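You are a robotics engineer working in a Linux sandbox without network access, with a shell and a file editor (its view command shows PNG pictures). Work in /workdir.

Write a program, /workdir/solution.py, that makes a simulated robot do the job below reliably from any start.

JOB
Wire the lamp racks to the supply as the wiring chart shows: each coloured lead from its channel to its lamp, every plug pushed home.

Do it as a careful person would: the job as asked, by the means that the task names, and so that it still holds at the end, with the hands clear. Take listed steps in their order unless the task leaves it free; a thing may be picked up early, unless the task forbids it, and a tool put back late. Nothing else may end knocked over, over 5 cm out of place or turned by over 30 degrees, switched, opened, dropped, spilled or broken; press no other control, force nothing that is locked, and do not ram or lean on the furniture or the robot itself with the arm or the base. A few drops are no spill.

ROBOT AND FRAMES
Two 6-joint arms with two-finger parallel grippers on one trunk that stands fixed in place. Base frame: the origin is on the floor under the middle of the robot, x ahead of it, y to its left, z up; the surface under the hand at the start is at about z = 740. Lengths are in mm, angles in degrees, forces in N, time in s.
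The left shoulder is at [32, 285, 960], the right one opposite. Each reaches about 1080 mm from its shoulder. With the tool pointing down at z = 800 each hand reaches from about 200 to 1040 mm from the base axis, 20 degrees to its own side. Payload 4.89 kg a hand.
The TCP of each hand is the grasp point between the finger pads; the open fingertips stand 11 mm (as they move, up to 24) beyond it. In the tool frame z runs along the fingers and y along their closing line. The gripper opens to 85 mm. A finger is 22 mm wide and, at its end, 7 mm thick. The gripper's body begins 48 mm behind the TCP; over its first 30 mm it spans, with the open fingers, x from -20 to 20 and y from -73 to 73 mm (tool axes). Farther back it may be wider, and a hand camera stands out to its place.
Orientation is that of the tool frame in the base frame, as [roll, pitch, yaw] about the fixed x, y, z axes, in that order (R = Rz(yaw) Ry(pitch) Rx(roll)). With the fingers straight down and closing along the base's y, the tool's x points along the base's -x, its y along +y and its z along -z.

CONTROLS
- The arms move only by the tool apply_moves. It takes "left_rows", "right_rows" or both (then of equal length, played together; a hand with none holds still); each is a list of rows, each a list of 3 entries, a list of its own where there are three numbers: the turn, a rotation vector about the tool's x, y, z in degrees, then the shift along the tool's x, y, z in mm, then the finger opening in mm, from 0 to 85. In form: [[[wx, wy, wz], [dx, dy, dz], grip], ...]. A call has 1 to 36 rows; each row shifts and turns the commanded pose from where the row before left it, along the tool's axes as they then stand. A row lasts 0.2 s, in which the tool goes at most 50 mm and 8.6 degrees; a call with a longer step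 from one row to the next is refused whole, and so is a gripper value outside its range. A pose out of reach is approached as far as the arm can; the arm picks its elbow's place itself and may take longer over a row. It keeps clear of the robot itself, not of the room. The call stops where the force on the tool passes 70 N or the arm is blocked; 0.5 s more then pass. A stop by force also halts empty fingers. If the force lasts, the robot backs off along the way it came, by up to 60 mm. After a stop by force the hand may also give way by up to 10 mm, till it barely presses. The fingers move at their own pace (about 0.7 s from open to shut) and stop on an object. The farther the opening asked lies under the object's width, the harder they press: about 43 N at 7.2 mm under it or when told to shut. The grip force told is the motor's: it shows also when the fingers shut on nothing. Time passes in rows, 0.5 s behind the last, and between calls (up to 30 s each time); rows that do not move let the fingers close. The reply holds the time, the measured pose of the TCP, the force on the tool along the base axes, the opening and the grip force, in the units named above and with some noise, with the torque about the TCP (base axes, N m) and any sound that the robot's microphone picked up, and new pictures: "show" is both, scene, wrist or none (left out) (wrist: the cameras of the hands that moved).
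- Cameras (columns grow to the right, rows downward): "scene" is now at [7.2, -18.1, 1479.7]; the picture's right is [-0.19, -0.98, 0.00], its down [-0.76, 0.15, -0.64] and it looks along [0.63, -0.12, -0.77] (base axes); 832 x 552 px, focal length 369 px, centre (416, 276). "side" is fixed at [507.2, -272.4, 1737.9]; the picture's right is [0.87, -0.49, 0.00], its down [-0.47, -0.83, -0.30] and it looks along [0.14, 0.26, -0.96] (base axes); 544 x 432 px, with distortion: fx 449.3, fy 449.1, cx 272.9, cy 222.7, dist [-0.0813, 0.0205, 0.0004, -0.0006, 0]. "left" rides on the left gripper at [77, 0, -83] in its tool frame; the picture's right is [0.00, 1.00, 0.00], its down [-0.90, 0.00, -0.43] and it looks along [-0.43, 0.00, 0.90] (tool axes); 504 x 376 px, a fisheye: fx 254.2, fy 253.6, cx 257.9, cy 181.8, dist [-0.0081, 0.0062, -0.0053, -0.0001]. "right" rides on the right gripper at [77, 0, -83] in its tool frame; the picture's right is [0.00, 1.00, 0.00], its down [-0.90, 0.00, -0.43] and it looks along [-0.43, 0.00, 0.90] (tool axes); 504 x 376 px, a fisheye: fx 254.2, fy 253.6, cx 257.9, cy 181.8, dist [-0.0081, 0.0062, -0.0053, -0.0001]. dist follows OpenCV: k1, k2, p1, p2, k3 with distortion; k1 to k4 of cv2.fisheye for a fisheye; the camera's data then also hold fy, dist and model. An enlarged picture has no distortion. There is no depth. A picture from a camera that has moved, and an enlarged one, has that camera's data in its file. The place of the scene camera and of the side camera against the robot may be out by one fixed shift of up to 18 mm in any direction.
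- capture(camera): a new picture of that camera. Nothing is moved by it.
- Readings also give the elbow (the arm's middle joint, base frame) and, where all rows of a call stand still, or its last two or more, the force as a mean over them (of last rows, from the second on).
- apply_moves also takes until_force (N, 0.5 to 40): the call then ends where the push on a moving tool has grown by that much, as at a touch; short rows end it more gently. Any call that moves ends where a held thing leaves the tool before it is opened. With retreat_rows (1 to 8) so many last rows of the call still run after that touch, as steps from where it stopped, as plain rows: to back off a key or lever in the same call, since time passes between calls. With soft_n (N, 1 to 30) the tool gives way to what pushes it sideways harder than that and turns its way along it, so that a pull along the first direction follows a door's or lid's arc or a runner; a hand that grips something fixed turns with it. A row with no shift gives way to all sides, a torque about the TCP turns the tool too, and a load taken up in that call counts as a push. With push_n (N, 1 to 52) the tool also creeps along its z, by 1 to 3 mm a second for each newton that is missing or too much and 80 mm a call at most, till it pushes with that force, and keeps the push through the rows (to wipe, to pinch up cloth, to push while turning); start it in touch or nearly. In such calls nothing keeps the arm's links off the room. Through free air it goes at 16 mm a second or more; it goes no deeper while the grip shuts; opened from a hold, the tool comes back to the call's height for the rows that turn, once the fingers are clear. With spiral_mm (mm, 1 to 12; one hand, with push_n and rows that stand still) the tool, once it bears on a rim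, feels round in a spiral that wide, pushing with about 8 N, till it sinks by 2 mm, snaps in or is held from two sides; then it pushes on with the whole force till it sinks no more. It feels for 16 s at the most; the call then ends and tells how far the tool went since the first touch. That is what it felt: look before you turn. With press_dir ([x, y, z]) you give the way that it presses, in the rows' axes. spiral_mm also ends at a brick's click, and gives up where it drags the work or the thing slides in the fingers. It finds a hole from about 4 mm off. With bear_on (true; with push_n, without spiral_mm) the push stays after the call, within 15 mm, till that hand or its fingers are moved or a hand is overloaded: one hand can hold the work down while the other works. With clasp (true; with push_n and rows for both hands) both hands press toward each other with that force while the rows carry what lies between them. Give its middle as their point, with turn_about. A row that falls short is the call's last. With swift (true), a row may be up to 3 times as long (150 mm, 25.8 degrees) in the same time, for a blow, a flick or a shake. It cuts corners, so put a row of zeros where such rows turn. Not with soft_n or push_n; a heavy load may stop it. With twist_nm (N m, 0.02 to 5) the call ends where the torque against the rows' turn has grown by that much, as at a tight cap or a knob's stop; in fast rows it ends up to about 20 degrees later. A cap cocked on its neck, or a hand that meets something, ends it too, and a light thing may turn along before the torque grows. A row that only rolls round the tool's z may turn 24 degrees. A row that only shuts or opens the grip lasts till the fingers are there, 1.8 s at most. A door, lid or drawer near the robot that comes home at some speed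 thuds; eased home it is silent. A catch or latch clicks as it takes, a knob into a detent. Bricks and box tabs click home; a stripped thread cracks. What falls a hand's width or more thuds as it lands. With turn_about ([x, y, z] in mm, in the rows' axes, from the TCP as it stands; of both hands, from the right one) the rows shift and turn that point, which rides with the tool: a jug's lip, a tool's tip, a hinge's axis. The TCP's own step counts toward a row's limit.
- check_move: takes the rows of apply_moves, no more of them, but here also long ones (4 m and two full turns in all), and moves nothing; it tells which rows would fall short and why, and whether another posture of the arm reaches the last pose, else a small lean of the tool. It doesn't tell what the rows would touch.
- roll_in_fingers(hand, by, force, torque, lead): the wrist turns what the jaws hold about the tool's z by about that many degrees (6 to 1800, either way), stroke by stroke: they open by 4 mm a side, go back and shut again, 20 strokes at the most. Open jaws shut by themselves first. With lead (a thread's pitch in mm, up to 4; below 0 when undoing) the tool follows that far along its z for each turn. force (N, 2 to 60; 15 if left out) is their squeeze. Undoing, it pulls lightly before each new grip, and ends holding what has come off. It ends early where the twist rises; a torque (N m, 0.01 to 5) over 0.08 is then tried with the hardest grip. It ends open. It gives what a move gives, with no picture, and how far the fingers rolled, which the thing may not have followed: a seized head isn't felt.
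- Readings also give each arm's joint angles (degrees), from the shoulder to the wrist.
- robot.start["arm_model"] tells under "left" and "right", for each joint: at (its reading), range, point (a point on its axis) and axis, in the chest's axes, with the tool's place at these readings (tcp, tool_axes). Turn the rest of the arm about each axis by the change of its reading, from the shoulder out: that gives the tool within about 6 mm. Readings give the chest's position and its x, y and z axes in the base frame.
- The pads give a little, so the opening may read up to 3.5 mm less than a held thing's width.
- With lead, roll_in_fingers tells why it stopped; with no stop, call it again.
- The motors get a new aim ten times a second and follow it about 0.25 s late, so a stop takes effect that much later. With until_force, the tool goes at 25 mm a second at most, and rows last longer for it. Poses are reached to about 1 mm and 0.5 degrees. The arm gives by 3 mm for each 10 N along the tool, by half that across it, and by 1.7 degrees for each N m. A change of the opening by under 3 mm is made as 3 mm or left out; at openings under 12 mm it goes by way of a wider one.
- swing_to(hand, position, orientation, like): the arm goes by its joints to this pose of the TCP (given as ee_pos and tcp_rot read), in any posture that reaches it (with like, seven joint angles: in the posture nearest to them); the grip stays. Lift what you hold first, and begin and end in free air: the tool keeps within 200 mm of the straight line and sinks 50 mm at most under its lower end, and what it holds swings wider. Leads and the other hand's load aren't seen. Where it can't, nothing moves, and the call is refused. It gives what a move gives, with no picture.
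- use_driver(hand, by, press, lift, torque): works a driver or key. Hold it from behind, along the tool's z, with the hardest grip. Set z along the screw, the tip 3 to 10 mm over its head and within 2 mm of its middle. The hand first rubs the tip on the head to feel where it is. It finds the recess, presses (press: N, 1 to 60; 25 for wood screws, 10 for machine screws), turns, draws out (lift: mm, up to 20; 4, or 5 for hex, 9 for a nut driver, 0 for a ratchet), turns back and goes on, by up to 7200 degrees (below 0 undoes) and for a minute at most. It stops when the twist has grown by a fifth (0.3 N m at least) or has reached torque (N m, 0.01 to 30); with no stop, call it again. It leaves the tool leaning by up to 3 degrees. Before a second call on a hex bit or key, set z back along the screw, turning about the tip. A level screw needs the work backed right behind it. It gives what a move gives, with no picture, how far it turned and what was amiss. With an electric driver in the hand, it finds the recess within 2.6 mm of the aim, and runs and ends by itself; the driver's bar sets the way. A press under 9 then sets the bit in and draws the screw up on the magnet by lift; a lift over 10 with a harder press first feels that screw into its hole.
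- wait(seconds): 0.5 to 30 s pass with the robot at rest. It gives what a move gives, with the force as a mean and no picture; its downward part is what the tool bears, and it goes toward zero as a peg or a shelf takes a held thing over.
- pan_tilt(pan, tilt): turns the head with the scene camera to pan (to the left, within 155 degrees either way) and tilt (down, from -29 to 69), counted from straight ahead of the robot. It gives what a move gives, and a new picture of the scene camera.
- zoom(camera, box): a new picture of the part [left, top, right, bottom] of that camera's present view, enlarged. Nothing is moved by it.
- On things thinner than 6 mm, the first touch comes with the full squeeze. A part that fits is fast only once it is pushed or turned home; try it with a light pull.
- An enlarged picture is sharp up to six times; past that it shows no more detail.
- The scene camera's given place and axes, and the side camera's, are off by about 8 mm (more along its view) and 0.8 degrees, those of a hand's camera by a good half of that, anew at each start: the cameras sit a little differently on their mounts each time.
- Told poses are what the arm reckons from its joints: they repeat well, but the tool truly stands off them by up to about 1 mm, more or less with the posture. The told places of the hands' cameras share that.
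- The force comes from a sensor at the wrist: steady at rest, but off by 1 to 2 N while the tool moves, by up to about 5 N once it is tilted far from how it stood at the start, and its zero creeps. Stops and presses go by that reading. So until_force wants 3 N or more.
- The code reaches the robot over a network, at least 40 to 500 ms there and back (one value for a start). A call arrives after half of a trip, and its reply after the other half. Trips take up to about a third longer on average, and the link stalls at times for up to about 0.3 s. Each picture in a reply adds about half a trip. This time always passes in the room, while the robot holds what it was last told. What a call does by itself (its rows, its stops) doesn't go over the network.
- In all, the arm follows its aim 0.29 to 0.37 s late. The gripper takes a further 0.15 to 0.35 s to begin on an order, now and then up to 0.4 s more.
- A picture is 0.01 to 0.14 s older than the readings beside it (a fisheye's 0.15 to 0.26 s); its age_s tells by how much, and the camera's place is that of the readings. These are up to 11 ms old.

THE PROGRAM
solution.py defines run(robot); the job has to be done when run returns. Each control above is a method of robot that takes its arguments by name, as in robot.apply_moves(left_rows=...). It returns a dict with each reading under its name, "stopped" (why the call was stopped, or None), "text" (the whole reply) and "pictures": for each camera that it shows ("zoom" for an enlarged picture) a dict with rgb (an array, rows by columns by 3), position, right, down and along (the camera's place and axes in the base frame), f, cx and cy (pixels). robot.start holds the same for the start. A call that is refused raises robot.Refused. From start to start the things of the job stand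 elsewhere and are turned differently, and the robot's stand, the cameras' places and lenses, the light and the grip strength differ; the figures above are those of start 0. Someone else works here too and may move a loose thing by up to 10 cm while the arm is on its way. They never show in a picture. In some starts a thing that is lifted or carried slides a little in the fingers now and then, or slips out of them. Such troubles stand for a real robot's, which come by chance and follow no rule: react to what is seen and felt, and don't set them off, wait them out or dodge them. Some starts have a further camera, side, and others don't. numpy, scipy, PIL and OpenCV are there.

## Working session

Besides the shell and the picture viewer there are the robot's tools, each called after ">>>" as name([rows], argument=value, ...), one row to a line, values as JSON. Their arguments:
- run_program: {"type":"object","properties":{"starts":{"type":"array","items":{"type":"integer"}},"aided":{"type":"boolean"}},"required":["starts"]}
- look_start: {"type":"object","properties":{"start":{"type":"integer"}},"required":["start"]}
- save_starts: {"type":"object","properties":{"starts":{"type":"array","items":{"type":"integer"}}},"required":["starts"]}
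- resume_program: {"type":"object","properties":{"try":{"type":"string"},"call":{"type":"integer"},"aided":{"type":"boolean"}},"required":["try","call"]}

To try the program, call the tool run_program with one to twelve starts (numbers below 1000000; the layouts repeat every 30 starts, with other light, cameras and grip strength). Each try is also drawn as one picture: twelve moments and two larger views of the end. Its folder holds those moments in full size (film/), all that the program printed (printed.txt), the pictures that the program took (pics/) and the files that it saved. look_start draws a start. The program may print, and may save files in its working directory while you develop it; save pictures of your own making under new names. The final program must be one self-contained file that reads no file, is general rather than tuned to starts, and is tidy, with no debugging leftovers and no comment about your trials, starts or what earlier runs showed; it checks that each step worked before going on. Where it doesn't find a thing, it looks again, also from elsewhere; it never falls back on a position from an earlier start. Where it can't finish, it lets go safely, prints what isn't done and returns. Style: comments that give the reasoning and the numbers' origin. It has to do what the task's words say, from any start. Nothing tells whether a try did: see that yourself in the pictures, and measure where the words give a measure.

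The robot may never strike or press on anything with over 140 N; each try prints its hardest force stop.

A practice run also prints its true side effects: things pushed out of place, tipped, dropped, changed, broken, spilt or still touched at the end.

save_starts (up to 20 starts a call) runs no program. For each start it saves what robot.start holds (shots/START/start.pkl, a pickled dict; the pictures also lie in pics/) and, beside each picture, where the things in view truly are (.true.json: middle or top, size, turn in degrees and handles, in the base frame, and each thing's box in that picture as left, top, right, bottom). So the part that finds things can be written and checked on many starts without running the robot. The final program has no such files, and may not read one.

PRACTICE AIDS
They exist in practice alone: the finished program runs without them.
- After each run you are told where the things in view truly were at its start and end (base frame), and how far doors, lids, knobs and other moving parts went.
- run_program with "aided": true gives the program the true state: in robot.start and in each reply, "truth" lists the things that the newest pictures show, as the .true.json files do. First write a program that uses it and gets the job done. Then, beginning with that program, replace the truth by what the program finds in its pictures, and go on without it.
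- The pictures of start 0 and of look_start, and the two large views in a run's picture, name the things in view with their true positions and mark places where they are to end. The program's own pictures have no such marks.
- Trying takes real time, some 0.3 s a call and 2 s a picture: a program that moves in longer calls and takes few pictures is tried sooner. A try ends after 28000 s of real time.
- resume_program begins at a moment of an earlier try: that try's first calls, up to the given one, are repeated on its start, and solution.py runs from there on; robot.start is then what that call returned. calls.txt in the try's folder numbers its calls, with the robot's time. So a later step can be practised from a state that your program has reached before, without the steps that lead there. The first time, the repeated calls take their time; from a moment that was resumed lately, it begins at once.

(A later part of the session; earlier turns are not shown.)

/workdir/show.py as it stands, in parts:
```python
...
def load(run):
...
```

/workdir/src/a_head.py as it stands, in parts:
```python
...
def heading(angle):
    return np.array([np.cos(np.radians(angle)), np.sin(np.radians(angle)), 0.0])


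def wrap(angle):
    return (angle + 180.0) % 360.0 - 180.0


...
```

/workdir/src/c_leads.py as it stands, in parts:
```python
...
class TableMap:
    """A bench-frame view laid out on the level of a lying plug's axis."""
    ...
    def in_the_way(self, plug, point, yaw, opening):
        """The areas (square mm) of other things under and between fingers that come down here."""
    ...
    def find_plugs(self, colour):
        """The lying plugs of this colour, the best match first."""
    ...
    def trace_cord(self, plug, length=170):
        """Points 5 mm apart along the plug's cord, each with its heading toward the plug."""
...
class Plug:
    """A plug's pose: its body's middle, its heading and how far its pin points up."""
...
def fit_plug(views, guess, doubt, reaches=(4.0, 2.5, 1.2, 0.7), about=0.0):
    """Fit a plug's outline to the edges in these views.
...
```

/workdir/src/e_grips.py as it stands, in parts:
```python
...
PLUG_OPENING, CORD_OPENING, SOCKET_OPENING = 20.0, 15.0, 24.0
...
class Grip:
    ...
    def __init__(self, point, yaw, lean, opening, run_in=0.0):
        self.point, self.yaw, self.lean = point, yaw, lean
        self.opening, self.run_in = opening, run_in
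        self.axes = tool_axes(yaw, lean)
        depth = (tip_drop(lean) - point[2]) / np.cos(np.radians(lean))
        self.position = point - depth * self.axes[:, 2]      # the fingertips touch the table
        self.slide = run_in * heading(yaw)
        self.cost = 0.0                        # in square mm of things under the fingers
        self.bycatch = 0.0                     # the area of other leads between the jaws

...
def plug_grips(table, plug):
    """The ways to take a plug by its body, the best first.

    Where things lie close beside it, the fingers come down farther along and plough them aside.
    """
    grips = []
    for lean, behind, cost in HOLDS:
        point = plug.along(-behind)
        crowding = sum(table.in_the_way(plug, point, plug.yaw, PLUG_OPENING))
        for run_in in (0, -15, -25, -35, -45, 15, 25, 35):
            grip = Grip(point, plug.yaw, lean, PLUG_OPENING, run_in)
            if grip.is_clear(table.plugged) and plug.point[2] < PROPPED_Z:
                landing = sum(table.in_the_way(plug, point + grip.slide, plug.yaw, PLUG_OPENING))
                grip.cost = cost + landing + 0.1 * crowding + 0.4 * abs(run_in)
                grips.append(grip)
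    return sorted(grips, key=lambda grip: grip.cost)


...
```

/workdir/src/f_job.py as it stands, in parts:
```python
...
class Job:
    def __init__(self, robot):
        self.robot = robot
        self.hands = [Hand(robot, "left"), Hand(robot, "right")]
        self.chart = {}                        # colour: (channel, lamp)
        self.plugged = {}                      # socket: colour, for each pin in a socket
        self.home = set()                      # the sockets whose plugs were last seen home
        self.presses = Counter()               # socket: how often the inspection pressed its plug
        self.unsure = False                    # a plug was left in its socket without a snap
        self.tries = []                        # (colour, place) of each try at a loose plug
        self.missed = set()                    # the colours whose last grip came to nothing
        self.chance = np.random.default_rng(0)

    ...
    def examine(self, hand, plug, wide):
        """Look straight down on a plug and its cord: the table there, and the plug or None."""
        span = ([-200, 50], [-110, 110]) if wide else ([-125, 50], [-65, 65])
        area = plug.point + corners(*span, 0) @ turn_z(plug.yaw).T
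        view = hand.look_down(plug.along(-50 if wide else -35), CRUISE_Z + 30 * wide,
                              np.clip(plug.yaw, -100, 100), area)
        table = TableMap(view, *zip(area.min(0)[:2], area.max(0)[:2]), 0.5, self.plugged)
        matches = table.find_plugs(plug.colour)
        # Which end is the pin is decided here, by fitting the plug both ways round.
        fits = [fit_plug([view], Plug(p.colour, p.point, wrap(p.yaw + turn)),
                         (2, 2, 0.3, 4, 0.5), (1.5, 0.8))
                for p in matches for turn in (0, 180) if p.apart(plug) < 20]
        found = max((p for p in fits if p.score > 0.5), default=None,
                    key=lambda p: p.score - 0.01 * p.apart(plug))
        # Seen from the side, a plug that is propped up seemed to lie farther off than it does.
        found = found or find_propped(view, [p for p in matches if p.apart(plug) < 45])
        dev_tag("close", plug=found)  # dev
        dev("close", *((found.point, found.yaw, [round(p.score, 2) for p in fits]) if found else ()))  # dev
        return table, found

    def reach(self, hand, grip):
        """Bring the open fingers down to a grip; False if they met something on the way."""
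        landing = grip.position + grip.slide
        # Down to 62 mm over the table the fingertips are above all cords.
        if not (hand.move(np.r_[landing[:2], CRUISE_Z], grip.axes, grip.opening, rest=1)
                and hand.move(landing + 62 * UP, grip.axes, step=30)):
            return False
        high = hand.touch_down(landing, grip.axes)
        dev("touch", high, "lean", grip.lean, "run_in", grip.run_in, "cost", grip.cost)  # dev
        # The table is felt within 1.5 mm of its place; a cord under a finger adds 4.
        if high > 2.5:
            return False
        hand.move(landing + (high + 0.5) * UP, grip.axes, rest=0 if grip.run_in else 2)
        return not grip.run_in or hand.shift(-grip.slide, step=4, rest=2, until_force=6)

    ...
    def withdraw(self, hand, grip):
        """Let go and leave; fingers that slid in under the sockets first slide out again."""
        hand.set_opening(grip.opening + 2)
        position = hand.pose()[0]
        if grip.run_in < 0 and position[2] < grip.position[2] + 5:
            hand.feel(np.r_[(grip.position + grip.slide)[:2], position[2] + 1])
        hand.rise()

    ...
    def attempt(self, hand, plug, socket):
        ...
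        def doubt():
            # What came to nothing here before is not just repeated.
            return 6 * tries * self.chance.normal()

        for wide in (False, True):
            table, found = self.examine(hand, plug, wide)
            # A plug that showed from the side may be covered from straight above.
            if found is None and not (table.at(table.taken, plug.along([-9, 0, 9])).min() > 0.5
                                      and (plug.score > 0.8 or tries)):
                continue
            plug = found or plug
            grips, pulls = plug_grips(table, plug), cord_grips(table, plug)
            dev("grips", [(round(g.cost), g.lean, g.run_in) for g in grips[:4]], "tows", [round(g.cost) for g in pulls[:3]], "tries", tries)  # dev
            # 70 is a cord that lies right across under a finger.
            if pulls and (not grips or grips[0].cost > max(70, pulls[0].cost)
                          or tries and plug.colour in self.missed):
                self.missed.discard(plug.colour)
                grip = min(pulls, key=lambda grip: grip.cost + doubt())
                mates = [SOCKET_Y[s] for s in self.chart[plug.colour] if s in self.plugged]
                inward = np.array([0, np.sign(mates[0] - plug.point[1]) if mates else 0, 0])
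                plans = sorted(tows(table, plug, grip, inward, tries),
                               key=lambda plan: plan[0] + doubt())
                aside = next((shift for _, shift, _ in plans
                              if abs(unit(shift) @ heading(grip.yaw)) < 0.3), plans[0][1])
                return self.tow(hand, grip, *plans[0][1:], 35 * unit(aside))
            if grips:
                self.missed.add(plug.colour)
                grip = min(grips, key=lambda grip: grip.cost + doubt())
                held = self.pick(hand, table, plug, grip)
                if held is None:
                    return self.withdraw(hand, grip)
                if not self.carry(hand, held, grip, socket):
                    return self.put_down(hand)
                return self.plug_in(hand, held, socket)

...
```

View /workdir/v/a.png

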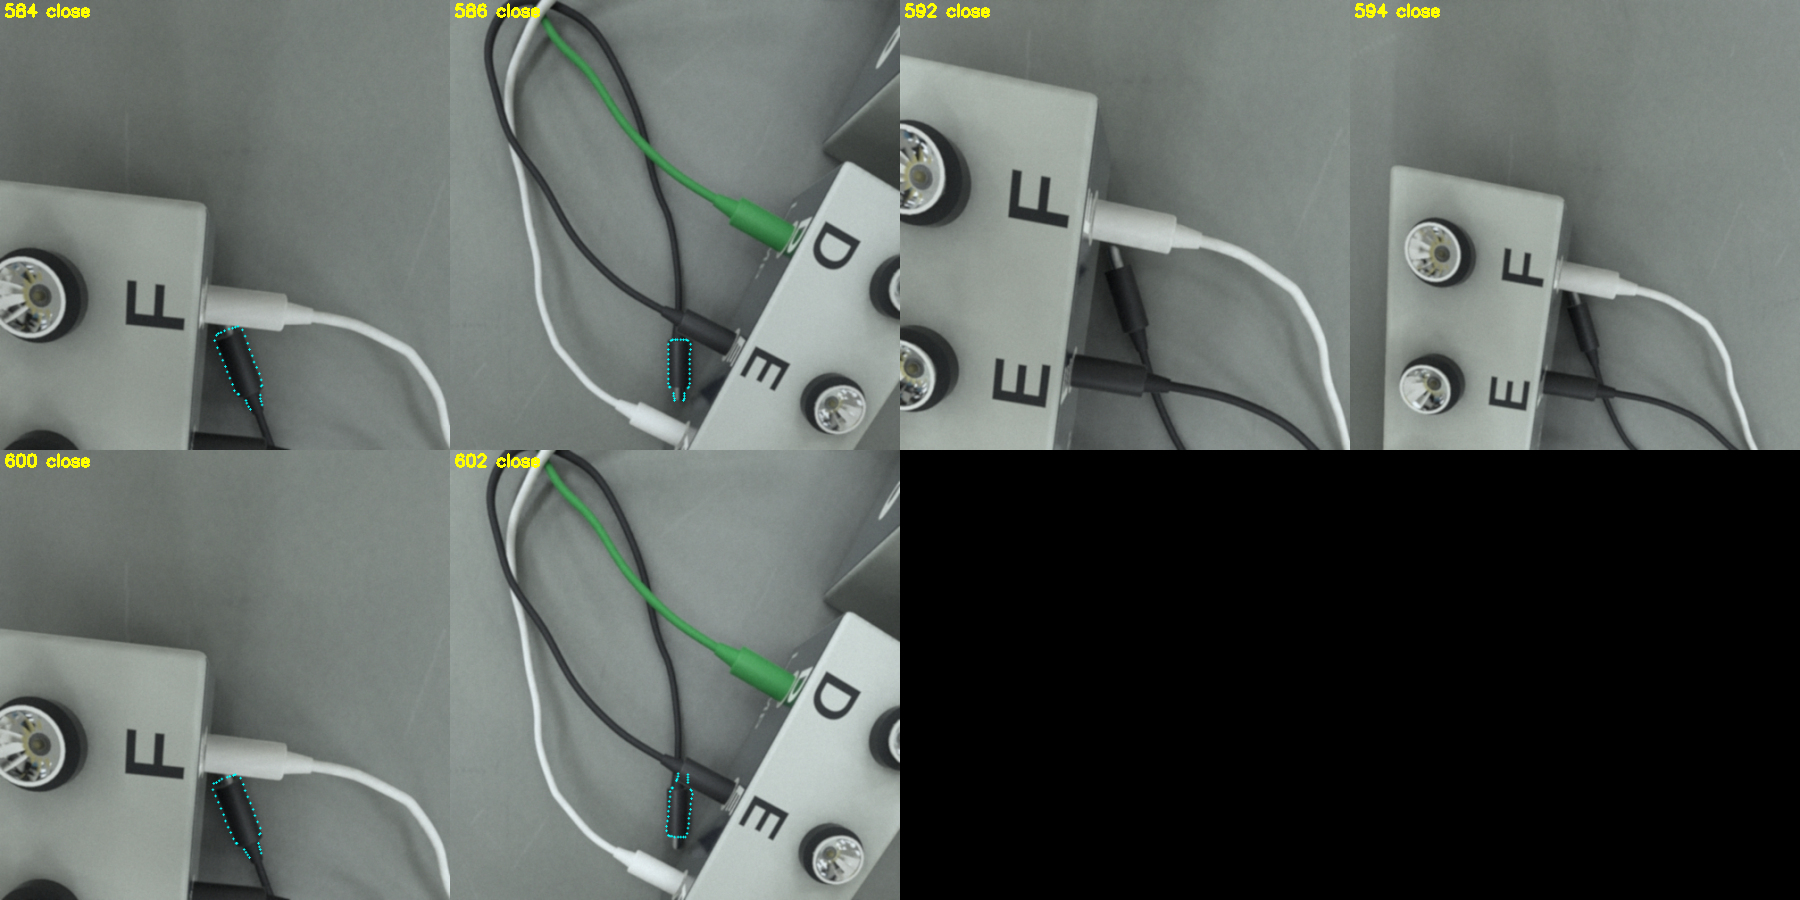

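```bash
cd /workdir && python3 - <<'E'
def sub(f,a,b,n=1):
    s=open(f).read(); assert s.count(a)==n,(f,a,s.count(a)); open(f,'w').write(s.replace(a,b))
c='src/c_leads.py'; e='src/e_grips.py'; f='src/f_job.py'
sub(f,'''        found = max((p for p in fits if p.score > 0.5), default=None,
                    key=lambda p: p.score - 0.01 * p.apart(plug))
''','''        # If its boot is hidden both fit alike, and then the cord tells.
        found = max((p for p in fits if p.score > 0.5), default=None, key=lambda p: (
            p.score - 0.01 * p.apart(plug) + 0.02 * len(table.trace_cord(p, 30))))
''')
sub(f,'''        self.missed = set()  ''','''        self.blocked = []                      # places where the fingers didn't get down
        self.missed = set()  ''')
sub(f,'''        if high > 2.5:
            return False
''','''        if high > 2.5:
            self.blocked.append(landing)
            return False
''')
sub(f,'''            return 6 * tries * self.chance.normal()

''','''            return 6 * tries * self.chance.normal()

        def risk(grip):
            apart = np.linalg.norm(np.reshape(self.blocked, (-1, 3)) - grip.landing, axis=1)
            return grip.cost + 50 * np.sum(apart < 10) + doubt()

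''')
sub(f,'min(pulls, key=lambda grip: grip.cost + doubt())','min(pulls, key=risk)')
sub(f,'min(grips, key=lambda grip: grip.cost + doubt())','min(grips, key=risk)')
sub(f,'''        landing = grip.position + grip.slide
''','''        landing = grip.landing
''')
sub(f,'np.r_[(grip.position + grip.slide)[:2], position[2] + 1]','np.r_[grip.landing[:2], position[2] + 1]')
sub(e,'''        self.slide = run_in * heading(yaw)
''','''        self.slide = run_in * heading(yaw)
        self.landing = self.position + self.slide
''')
sub(e,'''                landing = sum(table.in_the_way(plug, point + grip.slide, plug.yaw, PLUG_OPENING))
                grip.cost = cost + landing + 0.1''','''                under = sum(table.in_the_way(plug, point + grip.slide, plug.yaw, PLUG_OPENING))
                grip.cost = cost + under + 0.1''')
E
cat > t18.py <<'E'
import sys; runs=sys.argv[1:]; sys.argv=['x']
exec(open('show.py').read().split("if __name__")[0])
import glob
np.set_printoptions(precision=1,suppress=True)
n=0
for r in sorted(sum((glob.glob('runs/'+x+'*') for x in runs),[])):
  S=pickle.load(open(r+'/states.pkl','rb'))
  for d in load(r):
    if d.get('tag')=='close' and d.get('plug'):
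        v=d['view']; P=d['plug']; plug=Plug(P['colour'],P['point'],P['yaw'])
        pl=S[max(c for c in S if c<=d['call'])]['job']['plugged']; c=plug.point
        t=TableMap(v,(c[0]-90,c[0]+90),(c[1]-90,c[1]+90),0.5,pl)
        fits=[fit_plug([v],Plug(p.colour,p.point,wrap(p.yaw+turn)),(2,2,0.3,4,0.5),(1.5,0.8)) for p in t.find_plugs(plug.colour) for turn in (0,180) if p.apart(plug)<20]
        fits=[p for p in fits if p.score>0.5]
        if not fits: continue
        a=max(fits,key=lambda p:p.score-0.01*p.apart(plug)); b=max(fits,key=lambda p:p.score-0.01*p.apart(plug)+0.02*len(t.trace_cord(p,30))); n+=1
        if a is not b or a.score<0.75: print(r,d['call'],plug.colour,'CHANGED' if a is not b else '',[(round(p.yaw),round(p.score,2),len(t.trace_cord(p,30))) for p in fits])
print(n)
E
python3 build.py && time python3 t18.py 031 025 021
```

```text
1517 lines
runs/021_start44 97 red  [(6, 0.61, 6)]
runs/021_start50 320 black  [(15, 0.63, 6), (-168, 0.61, 0)]
runs/021_start53 316 white  [(37, 0.61, 6), (-144, 0.53, 0)]
runs/021_start59 295 blue  [(-2, 0.53, 6), (178, 0.66, 0)]
runs/021_start59 314 blue  [(15, 0.74, 6)]
runs/025_start64 124 red  [(37, 0.74, 6)]
runs/025_start64 138 red  [(37, 0.71, 6), (-142, 0.55, 0)]
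runs/025_start76 239 white  [(17, 0.74, 6), (-164, 0.53, 0)]
runs/031_start73 586 black CHANGED [(116, 0.71, 3), (-69, 0.66, 6)]
runs/031_start73 602 black  [(115, 0.61, 3), (-69, 0.63, 6)]
runs/031_start73 635 black  [(-61, 0.74, 6)]
380
real	2m0.436s
user	1m41.032s
sys	0m2.386s
```

```bash
cd /workdir && sed -i 's/+ 0.02 \* len(table.trace_cord(p, 30))/+ 0.03 * len(table.trace_cord(p, 30))/' src/f_job.py && python3 build.py
```

```text
1517 lines
```

>>> run_program(starts=[95,96,99,100,101,107,116,117,118,111,112,113])

```text
start 95: the program ran to its end; ended at 756 s after 293 calls; force stops 0; side effects: none; picture: runs/032_start95/film.png
truly, at the start (base frame, mm): red lead middle [621.0, 158.0, 743.0]; red plug middle [729.0, 200.0, 746.0], turned -83.0 degrees; red plug middle [736.0, 144.0, 746.0], turned -83.0 degrees; yellow lead middle [649.0, 261.0, 743.0]; yellow plug middle [757.0, 301.0, 746.0], turned -84.0 degrees; yellow plug middle [763.0, 245.0, 746.0], turned -84.0 degrees; blue lead middle [628.0, 51.0, 743.0]; blue plug middle [743.0, 58.0, 746.0], turned -100.0 degrees; blue plug middle [733.0, 3.0, 746.0], turned -100.0 degrees; green lead middle [564.0, -176.0, 743.0]; green plug middle [670.0, -130.0, 747.0], turned -81.0 degrees; green plug middle [679.0, -186.0, 746.0], turned -81.0 degrees; white lead middle [714.0, -145.0, 743.0]; white plug middle [783.0, -180.0, 746.0], turned -91.0 degrees; white plug middle [782.0, -236.0, 746.0], turned -91.0 degrees; black lead middle [566.0, -304.0, 743.0]
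truly, at the end (base frame, mm): red lead middle [716.0, 189.0, 765.0]; red plug middle [816.0, 285.0, 788.0], turned -90.0 degrees; red plug middle [816.0, 90.0, 788.0], turned -90.0 degrees; yellow lead middle [709.0, 111.0, 766.0]; yellow plug middle [816.0, 175.0, 788.0], turned -90.0 degrees; yellow plug middle [816.0, 46.0, 788.0], turned -90.0 degrees; blue lead middle [721.0, 116.0, 770.0]; blue plug middle [816.0, 230.0, 788.0], turned -90.0 degrees; blue plug middle [816.0, 2.0, 788.0], turned -90.0 degrees; green lead middle [714.0, -140.0, 764.0]; green plug middle [815.0, -43.0, 788.0], turned -87.0 degrees; green plug middle [816.0, -215.0, 787.0], turned -90.0 degrees; white lead middle [731.0, -194.0, 766.0]; white plug middle [816.0, -87.0, 787.0], turned -89.0 degrees; white plug middle [816.0, -325.0, 788.0], turned -90.0 degrees; black lead middle [710.0, -199.0, 766.0]
All twelve plugs are home.

start 96: the program ran to its end; ended at 773 s after 311 calls; force stops 0; side effects: none; picture: runs/032_start96/film.png
truly, at the start (base frame, mm): red lead middle [667.0, 58.0, 743.0]; red plug middle [768.0, 115.0, 746.0], turned -75.0 degrees; red plug middle [783.0, 61.0, 746.0], turned -75.0 degrees; yellow lead middle [682.0, 255.0, 743.0]; yellow plug middle [798.0, 247.0, 746.0], turned -108.0 degrees; yellow plug middle [780.0, 194.0, 746.0], turned -108.0 degrees; blue lead middle [694.0, -71.0, 743.0]; blue plug middle [772.0, 9.0, 746.0], turned -53.0 degrees; blue plug middle [805.0, -36.0, 746.0], turned -53.0 degrees; green lead middle [594.0, -167.0, 743.0]; green plug middle [701.0, -124.0, 746.0], turned -82.0 degrees; green plug middle [709.0, -179.0, 746.0], turned -82.0 degrees; white lead middle [694.0,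 -234.0, 743.0]; white plug middle [778.0, -154.0, 746.0], turned -60.0 degrees; white plug middle [805.0, -203.0, 746.0], turned -61.0 degrees; black lead middle [593.0, -380.0, 743.0]
truly, at the end (base frame, mm): red lead middle [785.0, 131.0, 775.0]; red plug middle [866.0, 40.0, 788.0], turned -90.0 degrees; red plug middle [866.0, 235.0, 788.0], turned -90.0 degrees; yellow lead middle [787.0, 74.0, 780.0]; yellow plug middle [866.0, 125.0, 788.0], turned -90.0 degrees; yellow plug middle [865.0, -4.0, 788.0], turned -89.0 degrees; blue lead middle [772.0, 63.0, 766.0]; blue plug middle [866.0, 180.0, 788.0], turned -90.0 degrees; blue plug middle [866.0, -48.0, 788.0], turned -90.0 degrees; green lead middle [764.0, -180.0, 766.0]; green plug middle [866.0, -92.0, 788.0], turned -90.0 degrees; green plug middle [866.0, -265.0, 788.0], turned -90.0 degrees; white lead middle [775.0, -256.0, 765.0]; white plug middle [866.0, -136.0, 788.0], turned -90.0 degrees; white plug middle [866.0, -375.0, 788.0], turned -90.0 degrees; black lead middle [760.0, -249.0, 766.0]
All twelve plugs are home.

start 99: the program ran to its end; ended at 838 s after 320 calls; force stops 0; side effects: none; picture: runs/032_start99/film.png
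truly, at the start (base frame, mm): red lead middle [512.0, 120.0, 743.0]; red plug middle [590.0, 205.0, 746.0], turned -57.0 degrees; red plug middle [621.0, 158.0, 746.0], turned -57.0 degrees; yellow lead middle [455.0, 273.0, 743.0]; yellow plug middle [563.0, 315.0, 746.0], turned -83.0 degrees; yellow plug middle [570.0, 259.0, 746.0], turned -83.0 degrees; blue lead middle [585.0, -8.0, 743.0]; blue plug middle [688.0, 43.0, 746.0], turned -78.0 degrees; blue plug middle [700.0, -12.0, 746.0], turned -78.0 degrees; green lead middle [466.0, -83.0, 743.0]; green plug middle [581.0, -99.0, 746.0], turned -112.0 degrees; green plug middle [559.0, -151.0, 746.0], turned -112.0 degrees; white lead middle [571.0, -191.0, 746.0]; white plug middle [653.0, -115.0, 746.0], turned -58.0 degrees; white plug middle [683.0, -163.0, 746.0], turned -58.0 degrees; black lead middle [447.0, -176.0, 743.0]
truly, at the end (base frame, mm): red lead middle [616.0, 237.0, 765.0]; red plug middle [716.0, 335.0, 788.0], turned -90.0 degrees; red plug middle [716.0, 140.0, 788.0], turned -90.0 degrees; yellow lead middle [609.0, 161.0, 765.0]; yellow plug middle [716.0, 225.0, 788.0], turned -90.0 degrees; yellow plug middle [716.0, 96.0, 788.0], turned -90.0 degrees; blue lead middle [621.0, 166.0, 771.0]; blue plug middle [716.0, 280.0, 788.0], turned -90.0 degrees; blue plug middle [716.0, 52.0, 788.0], turned -89.0 degrees; green lead middle [615.0, -73.0, 766.0]; green plug middle [716.0, 8.0, 788.0], turned -90.0 degrees; green plug middle [716.0, -165.0, 788.0], turned -90.0 degrees; white lead middle [625.0, -153.0, 765.0]; white plug middle [716.0, -36.0, 788.0], turned -90.0 degrees; white plug middle [716.0, -275.0, 788.0], turned -90.0 degrees; black lead middle [610.0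, -149.0, 766.0]
All twelve plugs are home.

start 100: the program ran to its end; ended at 792 s after 317 calls; force stops 0; side effects: none; picture: runs/032_start100/film.png
truly, at the start (base frame, mm): red lead middle [616.0, 324.0, 744.0]; red plug middle [729.0, 298.0, 747.0], turned -117.0 degrees; red plug middle [703.0, 248.0, 746.0], turned -114.0 degrees; yellow lead middle [650.0, 358.0, 743.0]; yellow plug middle [736.0, 434.0, 746.0], turned -69.0 degrees; yellow plug middle [763.0, 383.0, 746.0], turned -62.0 degrees; blue lead middle [645.0, 134.0, 743.0]; blue plug middle [757.0, 161.0, 746.0], turned -91.0 degrees; blue plug middle [756.0, 105.0, 746.0], turned -91.0 degrees; green lead middle [639.0, -150.0, 743.0]; green plug middle [733.0, -83.0, 746.0], turned -69.0 degrees; green plug middle [754.0, -135.0, 746.0], turned -69.0 degrees; white lead middle [606.0, 24.0, 743.0]; white plug middle [722.0, 23.0, 746.0], turned -105.0 degrees; white plug middle [708.0, -31.0, 746.0], turned -105.0 degrees; black lead middle [575.0, -260.0, 743.0]
truly, at the end (base frame, mm): red lead middle [726.0, 289.0, 777.0]; red plug middle [816.0, 385.0, 788.0], turned 90.0 degrees; red plug middle [816.0, 190.0, 788.0], turned 90.0 degrees; yellow lead middle [709.0, 214.0, 765.0]; yellow plug middle [816.0, 275.0, 788.0], turned -90.0 degrees; yellow plug middle [816.0, 146.0, 788.0], turned -91.0 degrees; blue lead middle [721.0, 217.0, 770.0]; blue plug middle [816.0, 330.0, 788.0], turned -90.0 degrees; blue plug middle [816.0, 102.0, 788.0], turned -90.0 degrees; green lead middle [714.0, -30.0, 765.0]; green plug middle [816.0, 58.0, 788.0], turned -90.0 degrees; green plug middle [816.0, -115.0, 788.0], turned -90.0 degrees; white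 lead middle [725.0, -103.0, 769.0]; white plug middle [816.0, 14.0, 788.0], turned -90.0 degrees; white plug middle [816.0, -225.0, 788.0], turned -90.0 degrees; black lead middle [710.0, -99.0, 766.0]
All twelve plugs are home.

start 101: the program ran to its end; ended at 850 s after 342 calls; force stops 0; side effects: none; picture: runs/032_start101/film.png
truly, at the start (base frame, mm): red lead middle [658.0, 217.0, 743.0]; red plug middle [774.0, 211.0, 746.0], turned -107.0 degrees; red plug middle [757.0, 157.0, 746.0], turned -107.0 degrees; yellow lead middle [577.0, 345.0, 743.0]; yellow plug middle [691.0, 328.0, 746.0], turned -112.0 degrees; yellow plug middle [670.0, 276.0, 746.0], turned -112.0 degrees; blue lead middle [583.0, 48.0, 743.0]; blue plug middle [681.0, 110.0, 746.0], turned -72.0 degrees; blue plug middle [698.0, 57.0, 746.0], turned -72.0 degrees; green lead middle [537.0, -80.0, 743.0]; green plug middle [639.0, -25.0, 746.0], turned -76.0 degrees; green plug middle [653.0, -79.0, 746.0], turned -76.0 degrees; white lead middle [663.0, -133.0, 743.0]; white plug middle [751.0, -59.0, 746.0], turned -64.0 degrees; white plug middle [776.0, -110.0, 746.0], turned -64.0 degrees; black lead middle [659.0, -324.0, 743.0]
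truly, at the end (base frame, mm): red lead middle [716.0, 238.0, 765.0]; red plug middle [816.0, 335.0, 788.0], turned -89.0 degrees; red plug middle [816.0, 140.0, 788.0], turned -90.0 degrees; yellow lead middle [709.0, 159.0, 765.0]; yellow plug middle [816.0, 225.0, 787.0], turned -90.0 degrees; yellow plug middle [816.0, 96.0, 788.0], turned -90.0 degrees; blue lead middle [721.0, 166.0, 767.0]; blue plug middle [816.0, 280.0, 787.0], turned -89.0 degrees; blue plug middle [816.0, 52.0, 788.0], turned -91.0 degrees; green lead middle [713.0, -79.0, 767.0]; green plug middle [816.0, 8.0, 788.0], turned -90.0 degrees; green plug middle [816.0, -165.0, 788.0], turned -90.0 degrees; white lead middle [760.0, -142.0, 820.0]; white plug middle [815.0, -36.0, 788.0], turned -90.0 degrees; white plug middle [816.0, -275.0, 787.0], turned -90.0 degrees; black lead middle [710.0, -149.0, 766.0]
All twelve plugs are home.

start 107: the program ran to its end; ended at 1031 s after 435 calls; force stops 0; side effects: none; picture: runs/032_start107/film.png
truly, at the start (base frame, mm): red lead middle [721.0, 190.0, 743.0]; red plug middle [835.0, 181.0, 746.0], turned -108.0 degrees; red plug middle [818.0, 128.0, 746.0], turned -107.0 degrees; yellow lead middle [658.0, 226.0, 744.0]; yellow plug middle [756.0, 292.0, 746.0], turned -69.0 degrees; yellow plug middle [771.0, 235.0, 747.0], turned -72.0 degrees; blue lead middle [726.0, 103.0, 743.0]; blue plug middle [838.0, 78.0, 746.0], turned -117.0 degrees; blue plug middle [813.0, 28.0, 746.0], turned -117.0 degrees; green lead middle [604.0, -134.0, 743.0]; green plug middle [719.0, -138.0, 746.0], turned -106.0 degrees; green plug middle [703.0, -192.0, 746.0], turned -106.0 degrees; white lead middle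 [671.0, -91.0, 743.0]; white plug middle [771.0, -73.0, 746.0], turned -76.0 degrees; white plug middle [785.0, -127.0, 746.0], turned -76.0 degrees; black lead middle [639.0, -276.0, 743.0]
truly, at the end (base frame, mm): red lead middle [766.0, 188.0, 768.0]; red plug middle [866.0, 285.0, 788.0], turned -90.0 degrees; red plug middle [865.0, 90.0, 788.0], turned -91.0 degrees; yellow lead middle [811.0, 55.0, 796.0]; yellow plug middle [865.0, 174.0, 788.0], turned -89.0 degrees; yellow plug middle [865.0, 46.0, 787.0], turned -92.0 degrees; blue lead middle [790.0, 117.0, 775.0]; blue plug middle [866.0, 2.0, 788.0], turned -90.0 degrees; blue plug middle [866.0, 230.0, 788.0], turned -89.0 degrees; green lead middle [772.0, -130.0, 764.0]; green plug middle [865.0, -42.0, 788.0], turned -90.0 degrees; green plug middle [866.0, -215.0, 788.0], turned -90.0 degrees; white lead middle [808.0, -194.0, 787.0]; white plug middle [866.0, -86.0, 788.0], turned 90.0 degrees; white plug middle [866.0, -325.0, 788.0], turned 90.0 degrees; black lead middle [776.0, -235.0, 809.0]
All twelve plugs are home.

start 116: the program ran to its end; ended at 773 s after 300 calls; force stops 0; side effects: none; picture: runs/032_start116/film.png
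truly, at the start (base frame, mm): red lead middle [608.0, 48.0, 743.0]; red plug middle [719.0, 82.0, 746.0], turned -87.0 degrees; red plug middle [722.0, 26.0, 746.0], turned -87.0 degrees; yellow lead middle [616.0, 227.0, 744.0]; yellow plug middle [732.0, 283.0, 746.0], turned -72.0 degrees; yellow plug middle [720.0, 197.0, 747.0], turned -84.0 degrees; blue lead middle [713.0, 161.0, 743.0]; blue plug middle [825.0, 156.0, 746.0], turned -105.0 degrees; blue plug middle [816.0, 104.0, 746.0], turned -109.0 degrees; green lead middle [701.0, -225.0, 743.0]; green plug middle [811.0, -191.0, 746.0], turned -87.0 degrees; green plug middle [814.0, -247.0, 746.0], turned -87.0 degrees; white lead middle [727.0, -77.0, 743.0]; white plug middle [830.0, -25.0, 746.0], turned -78.0 degrees; white plug middle [842.0, -80.0, 746.0], turned -78.0 degrees; black lead middle [714.0, -390.0, 743.0]
truly, at the end (base frame, mm): red lead middle [767.0, 183.0, 767.0]; red plug middle [866.0, 285.0, 788.0], turned -90.0 degrees; red plug middle [866.0, 90.0, 788.0], turned -91.0 degrees; yellow lead middle [767.0, 130.0, 768.0]; yellow plug middle [866.0, 175.0, 788.0], turned -90.0 degrees; yellow plug middle [866.0, 46.0, 788.0], turned -90.0 degrees; blue lead middle [773.0, 117.0, 765.0]; blue plug middle [866.0, 230.0, 788.0], turned -90.0 degrees; blue plug middle [866.0, 2.0, 788.0], turned -90.0 degrees; green lead middle [764.0, -129.0, 765.0]; green plug middle [866.0, -42.0, 788.0], turned -90.0 degrees; green plug middle [866.0, -215.0, 788.0], turned -90.0 degrees; white lead middle [773.0, -205.0, 770.0]; white plug middle [866.0, -86.0, 788.0], turned -90.0 degrees; white plug middle [866.0, -325.0, 787.0], turned -91.0 degrees; black lead middle [760.0,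 -200.0, 764.0]
All twelve plugs are home.

start 117: the program ran to its end; ended at 1241 s after 457 calls; force stops 0; side effects: none; picture: runs/032_start117/film.png
truly, at the start (base frame, mm): red lead middle [661.0, 138.0, 743.0]; red plug middle [775.0, 160.0, 746.0], turned -93.0 degrees; red plug middle [772.0, 104.0, 746.0], turned -93.0 degrees; yellow lead middle [665.0, 274.0, 743.0]; yellow plug middle [779.0, 258.0, 746.0], turned -112.0 degrees; yellow plug middle [759.0, 206.0, 746.0], turned -112.0 degrees; blue lead middle [566.0, 2.0, 744.0]; blue plug middle [678.0, 43.0, 746.0], turned -84.0 degrees; blue plug middle [677.0, -22.0, 746.0], turned -85.0 degrees; green lead middle [608.0, -254.0, 743.0]; green plug middle [692.0, -174.0, 746.0], turned -61.0 degrees; green plug middle [719.0, -223.0, 746.0], turned -61.0 degrees; white lead middle [641.0, -25.0, 743.0]; white plug middle [751.0, 12.0, 746.0], turned -85.0 degrees; white plug middle [755.0, -44.0, 746.0], turned -86.0 degrees; black lead middle [670.0, -345.0, 743.0]
truly, at the end (base frame, mm): red lead middle [716.0, 187.0, 766.0]; red plug middle [816.0, 285.0, 788.0], turned -90.0 degrees; red plug middle [816.0, 90.0, 788.0], turned -90.0 degrees; yellow lead middle [709.0, 113.0, 765.0]; yellow plug middle [816.0, 175.0, 788.0], turned -90.0 degrees; yellow plug middle [816.0, 46.0, 788.0], turned -90.0 degrees; blue lead middle [721.0, 118.0, 772.0]; blue plug middle [816.0, 230.0, 788.0], turned -90.0 degrees; blue plug middle [816.0, 2.0, 788.0], turned -90.0 degrees; green lead middle [717.0, -110.0, 766.0]; green plug middle [816.0, -41.0, 788.0], turned -92.0 degrees; green plug middle [816.0, -215.0, 788.0], turned -91.0 degrees; white lead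 middle [777.0, -206.0, 811.0]; white plug middle [816.0, -86.0, 787.0], turned -92.0 degrees; white plug middle [816.0, -325.0, 788.0], turned 89.0 degrees; black lead middle [711.0, -201.0, 762.0]
All twelve plugs are home.

start 118: the program ran to its end; ended at 829 s after 346 calls; force stops 0; side effects: none; picture: runs/032_start118/film.png
truly, at the start (base frame, mm): red lead middle [625.0, 233.0, 743.0]; red plug middle [739.0, 214.0, 746.0], turned -113.0 degrees; red plug middle [717.0, 163.0, 746.0], turned -113.0 degrees; yellow lead middle [606.0, 372.0, 743.0]; yellow plug middle [714.0, 330.0, 746.0], turned -125.0 degrees; yellow plug middle [682.0, 285.0, 746.0], turned -125.0 degrees; blue lead middle [715.0, 118.0, 743.0]; blue plug middle [829.0, 105.0, 746.0], turned -111.0 degrees; blue plug middle [810.0, 53.0, 746.0], turned -111.0 degrees; green lead middle [672.0, -103.0, 744.0]; green plug middle [789.0, -122.0, 746.0], turned -111.0 degrees; green plug middle [768.0, -149.0, 746.0], turned -99.0 degrees; white lead middle [694.0, -43.0, 744.0]; white plug middle [809.0, -4.0, 746.0], turned -80.0 degrees; white plug middle [800.0, -49.0, 746.0], turned -78.0 degrees; black lead middle [635.0, -302.0, 743.0]
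truly, at the end (base frame, mm): red lead middle [766.0, 238.0, 765.0]; red plug middle [866.0, 335.0, 788.0], turned -90.0 degrees; red plug middle [866.0, 140.0, 787.0], turned -90.0 degrees; yellow lead middle [759.0, 160.0, 766.0]; yellow plug middle [866.0, 225.0, 788.0], turned -90.0 degrees; yellow plug middle [866.0, 96.0, 788.0], turned -90.0 degrees; blue lead middle [772.0, 166.0, 767.0]; blue plug middle [866.0, 280.0, 788.0], turned -90.0 degrees; blue plug middle [866.0, 52.0, 788.0], turned -90.0 degrees; green lead middle [764.0, -85.0, 763.0]; green plug middle [866.0, 7.0, 788.0], turned -89.0 degrees; green plug middle [866.0, -165.0, 788.0], turned -90.0 degrees; white lead middle [794.0, -155.0, 775.0]; white plug middle [866.0, -36.0, 788.0], turned 91.0 degrees; white plug middle [866.0, -274.0, 788.0], turned 88.0 degrees; black lead middle [760.0, -149.0, 767.0]
All twelve plugs are home.

start 111: the program ran to its end; ended at 813 s after 304 calls; force stops 0; side effects: none; picture: runs/032_start111/film.png
truly, at the start (base frame, mm): red lead middle [505.0, 97.0, 743.0]; red plug middle [619.0, 116.0, 746.0], turned -95.0 degrees; red plug middle [615.0, 60.0, 746.0], turned -95.0 degrees; yellow lead middle [622.0, 151.0, 743.0]; yellow plug middle [735.0, 147.0, 746.0], turned -101.0 degrees; yellow plug middle [725.0, 93.0, 746.0], turned -101.0 degrees; blue lead middle [584.0, -42.0, 743.0]; blue plug middle [695.0, -12.0, 746.0], turned -89.0 degrees; blue plug middle [697.0, -68.0, 746.0], turned -89.0 degrees; green lead middle [522.0, -288.0, 743.0]; green plug middle [604.0, -206.0, 746.0], turned -59.0 degrees; green plug middle [632.0, -254.0, 746.0], turned -59.0 degrees; white lead middle [604.0,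 -129.0, 743.0]; white plug middle [717.0, -104.0, 746.0], turned -92.0 degrees; white plug middle [715.0, -160.0, 746.0], turned -92.0 degrees; black lead middle [613.0, -333.0, 743.0]
truly, at the end (base frame, mm): red lead middle [666.0, 137.0, 765.0]; red plug middle [766.0, 235.0, 788.0], turned -90.0 degrees; red plug middle [766.0, 40.0, 788.0], turned -91.0 degrees; yellow lead middle [659.0, 66.0, 766.0]; yellow plug middle [766.0, 125.0, 788.0], turned -90.0 degrees; yellow plug middle [766.0, -4.0, 788.0], turned -90.0 degrees; blue lead middle [672.0, 67.0, 768.0]; blue plug middle [766.0, 180.0, 788.0], turned -90.0 degrees; blue plug middle [766.0, -48.0, 788.0], turned -90.0 degrees; green lead middle [663.0, -178.0, 767.0]; green plug middle [766.0, -92.0, 788.0], turned -90.0 degrees; green plug middle [766.0, -265.0, 788.0], turned -90.0 degrees; white lead middle [673.0, -256.0, 770.0]; white plug middle [766.0, -136.0, 788.0], turned -90.0 degrees; white plug middle [766.0, -375.0, 788.0], turned -90.0 degrees; black lead middle [661.0, -248.0, 763.0]
All twelve plugs are home.

start 112: the program ran to its end; ended at 1127 s after 458 calls; force stops 0; side effects: none; picture: runs/032_start112/film.png
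truly, at the start (base frame, mm): red lead middle [629.0, 62.0, 745.0]; red plug middle [675.0, 164.0, 746.0], turned 163.0 degrees; red plug middle [714.0, 125.0, 747.0], turned 118.0 degrees; yellow lead middle [668.0, 268.0, 743.0]; yellow plug middle [768.0, 327.0, 746.0], turned -73.0 degrees; yellow plug middle [784.0, 273.0, 746.0], turned -73.0 degrees; blue lead middle [595.0, 17.0, 744.0]; blue plug middle [702.0, 56.0, 746.0], turned -83.0 degrees; blue plug middle [711.0, -1.0, 746.0], turned -85.0 degrees; green lead middle [680.0, -152.0, 744.0]; green plug middle [792.0, -181.0, 746.0], turned -115.0 degrees; green plug middle [766.0, -228.0, 746.0], turned -117.0 degrees; white lead middle [675.0, -112.0, 744.0]; white plug middle [771.0, -48.0, 746.0], turned -70.0 degrees; white plug middle [789.0, -101.0, 747.0], turned -72.0 degrees; black lead middle [542.0, -231.0, 743.0]
truly, at the end (base frame, mm): red lead middle [734.0, 193.0, 777.0]; red plug middle [816.0, 285.0, 788.0], turned 91.0 degrees; red plug middle [816.0, 90.0, 788.0], turned 89.0 degrees; yellow lead middle [716.0, 132.0, 781.0]; yellow plug middle [816.0, 175.0, 788.0], turned -90.0 degrees; yellow plug middle [816.0, 46.0, 788.0], turned -91.0 degrees; blue lead middle [722.0, 125.0, 772.0]; blue plug middle [816.0, 230.0, 788.0], turned -89.0 degrees; blue plug middle [816.0, 2.0, 788.0], turned -91.0 degrees; green lead middle [746.0, -152.0, 777.0]; green plug middle [815.0, -43.0, 787.0], turned -88.0 degrees; green plug middle [816.0, -215.0, 788.0], turned -90.0 degrees; white lead middle [754.0, -200.0, 785.0]; white plug middle [816.0, -325.0, 788.0], turned 89.0 degrees; white plug middle [816.0, -87.0, 788.0], turned 93.0 degrees; black lead middle [712.0, -212.0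, 765.0]
All twelve plugs are home.

start 113: the program ran to its end; ended at 913 s after 375 calls; force stops 0; side effects: none; picture: runs/032_start113/film.png
truly, at the start (base frame, mm): red lead middle [610.0, 169.0, 743.0]; red plug middle [721.0, 137.0, 746.0], turned -120.0 degrees; red plug middle [693.0, 89.0, 746.0], turned -120.0 degrees; yellow lead middle [646.0, 264.0, 743.0]; yellow plug middle [760.0, 286.0, 746.0], turned -93.0 degrees; yellow plug middle [756.0, 230.0, 746.0], turned -93.0 degrees; blue lead middle [586.0, 35.0, 743.0]; blue plug middle [701.0, 30.0, 746.0], turned -106.0 degrees; blue plug middle [685.0, -24.0, 746.0], turned -106.0 degrees; green lead middle [617.0, -196.0, 743.0]; green plug middle [733.0, -202.0, 746.0], turned -107.0 degrees; green plug middle [716.0, -255.0, 746.0], turned -107.0 degrees; white lead middle [660.0, -52.0, 744.0]; white plug middle [760.0, -14.0, 746.0], turned -74.0 degrees; white plug middle [776.0, -68.0, 746.0], turned -74.0 degrees; black lead middle [665.0, -366.0, 743.0]
truly, at the end (base frame, mm): red lead middle [716.0, 138.0, 766.0]; red plug middle [816.0, 235.0, 788.0], turned -90.0 degrees; red plug middle [816.0, 40.0, 788.0], turned -90.0 degrees; yellow lead middle [709.0, 61.0, 765.0]; yellow plug middle [816.0, 125.0, 788.0], turned -90.0 degrees; yellow plug middle [816.0, -4.0, 788.0], turned -90.0 degrees; blue lead middle [725.0, 62.0, 782.0]; blue plug middle [816.0, -48.0, 788.0], turned 89.0 degrees; blue plug middle [816.0, 180.0, 788.0], turned -90.0 degrees; green lead middle [714.0, -176.0, 770.0]; green plug middle [815.0, -93.0, 788.0], turned -87.0 degrees; green plug middle [815.0, -265.0, 788.0], turned -92.0 degrees; white lead middle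 [754.0, -248.0, 786.0]; white plug middle [816.0, -136.0, 788.0], turned -89.0 degrees; white plug middle [816.0, -375.0, 788.0], turned -90.0 degrees; black lead middle [710.0, -250.0, 765.0]
All twelve plugs are home.
```

```bash
cd /workdir && rm -rf src_v6 && cp -r src src_v6
python3 sm.py 032 | cut -c1-420
```

```text
032_start100 [316|786s] sq (44.3, 45.0) All twelve plugs are home.
    yel2@29:+ yelC@49:+ red1@71:r+ redA@92:-P bluB@122:T bluB@139:+ blu3@159:+ gre4@179:+ greD@198:+ whiF@217:+ whi5@236:T whi5@249:r+ bla6@270:+ blaE@289:+
    gaps first | last | n 12
032_start101 [341|845s] sq (25.8, 29.4) All twelve plugs are home.
    whiF@29:+ whi5@48:+ bla6@71:r+u blaE@95:r+ greD@120:+ gre4@139:+ redA@159:-P red1@186:+ bluB@205:-P blu3@232:+ yel2@251:r+ yelC@272:r-Ppp
    gaps first 1:1.2 F:0.7 | last B:0.5 5:0.6 F:0.5 | n 34
032_start107 [434|1026s] sq (21.9, 33.1) All twelve plugs are home.
    yel2@29:+ yelC@49:+ red1@71:+ redA@91:T redA@104:+ bla6@126:+ blaE@145:+ bluB@168:+ blu3@188:Tu blu3@203:-Pu gre4@233:+ greD@252:h greD@261:T greD@274:r+ whi5@295:T whi5@308:ragu whiF@325:T whiF@338:ra-Puu whi5@372:T whi5@385:ra+fo+
    gaps first C:0.5 3:3.6 E:0.6 | last C:0.5 E:0.6 | n 24
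032_start111 [303|808s] sq (41.3, 42.3) All twelve plugs are home.
    bla6@33:+ blaE@52:+ whiF@75:+ whi5@94:+ yel2@117:+ yelC@137:+ gre4@159:ra+ greD@181:ra+ red1@203:+ redA@222:+ bluB@241:+ blu3@260:+p
    gaps first D:0.8 | last | n 22
032_start112 [457|1122s] sq (26.4, 27.3) All twelve plugs are home.
    gre4@33:+ greD@52:+ bla6@75:-P blaE@102:+ whi5@125:+ whiF@144:Th whiF@154:TfK whiF@169:?TfK yel2@187:+ yelC@206:+ redA@229:r-P red1@257:+ bluB@280:r+ blu3@301:+ whiF@325:?TfK whiF@344:TffK whiF@359:TffK whiF@374:TffK whiF@391:TffK whiF@406:+pp
    gaps first 4:0.5 5:1.3 D:0.7 | last 4:0.6 | n 21
032_start113 [374|909s] sq (40.7, 41.2) All twelve plugs are home.
    gre4@31:+ greD@50:+ bla6@73:+ blaE@92:+ yel2@115:+ yelC@135:+ redA@157:+ red1@177:r+ whi5@200:r+ whiF@221:TffK whiF@236:T whiF@249:T bluB@265:+ blu3@284:+ whiF@304:TffK whiF@319:T whiF@332:TffK whiF@347:+
    gaps first 4:0.7 D:0.7 | last 4:0.7 D:0.7 | n 12
032_start116 [299|768s] sq (32.1, 33.3) All twelve plugs are home.
    gre4@31:+ greD@50:-P bla6@81:+ blaE@100:+ whiF@123:+ whi5@142:T whi5@155:+ bluB@175:+ blu3@194:+ yel2@213:+ yelC@232:+ redA@251:ra+ red1@273:+
    gaps first 6:0.5 F:0.5 | last 6:0.5 F:0.5 | n 12
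032_start117 [456|1236s] sq (39.3, 40.2) All twelve plugs are home.
    yel2@31:+ yelC@51:+ red1@73:+ redA@93:T redA@106:+ bluB@128:+ blu3@148:r+ gre4@169:+ greD@188:+ bla6@207:+ blaE@226:+ whi5@245:r+ whiF@266:TfKu whiF@284:raf whiF@306:T whiF@319:T whiF@332:T whiF@345:T whiF@358:T whiF@371:T whiF@384:T whiF@397:T whiF@410:r+p
    gaps first 5:0.8 | last 4:0.6 F:0.5 | n 23
032_start118 [345|824s] sq (33.3, 34.0) All twelve plugs are home.
    redA@33:+ red1@53:r+ bluB@77:-pf+ blu3@122:+ yel2@144:+ yelC@164:+ gre4@184:+ greD@203:+ whiF@222:+ whi5@241:r+ bla6@262:-pf+ blaE@318:+
    gaps first B:4.0 | last | n 40
032_start95 [292|751s] sq (42.1, 43.1) All twelve plugs are home.
    gre4@31:+ greD@50:r+ whi5@75:+ whiF@94:TffK whiF@109:+ bla6@132:+ blaE@151:+ yel2@171:+ yelC@190:+ redA@209:+ red1@228:+ blu3@247:+ bluB@266:+
    gaps first | last | n 12
032_start96 [310|768s] sq (37.3, 38.1) All twelve plugs are home.
    whiF@33:+ whi5@52:+ greD@75:+ gre4@94:ra gre4@107:r+ bla6@132:+ blaE@151:+ yel2@171:+ yelC@190:+ redA@209:+ red1@228:T bluB@241:r+u blu3@265:+ red1@284:+
    gaps first | last | n 12
032_start99 [319|833s] sq (44.6, 45.2) All twelve plugs are home.
    yel2@29:+uf yelC@51:+ red1@73:+ redA@93:+ bluB@115:+ blu3@135:+ gre4@155:+ greD@174:ra greD@188:T greD@201:r+ whi5@222:+ whiF@241:T whiF@254:+ bla6@273:+ blaE@292:+
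    gaps first | last | n 12
```

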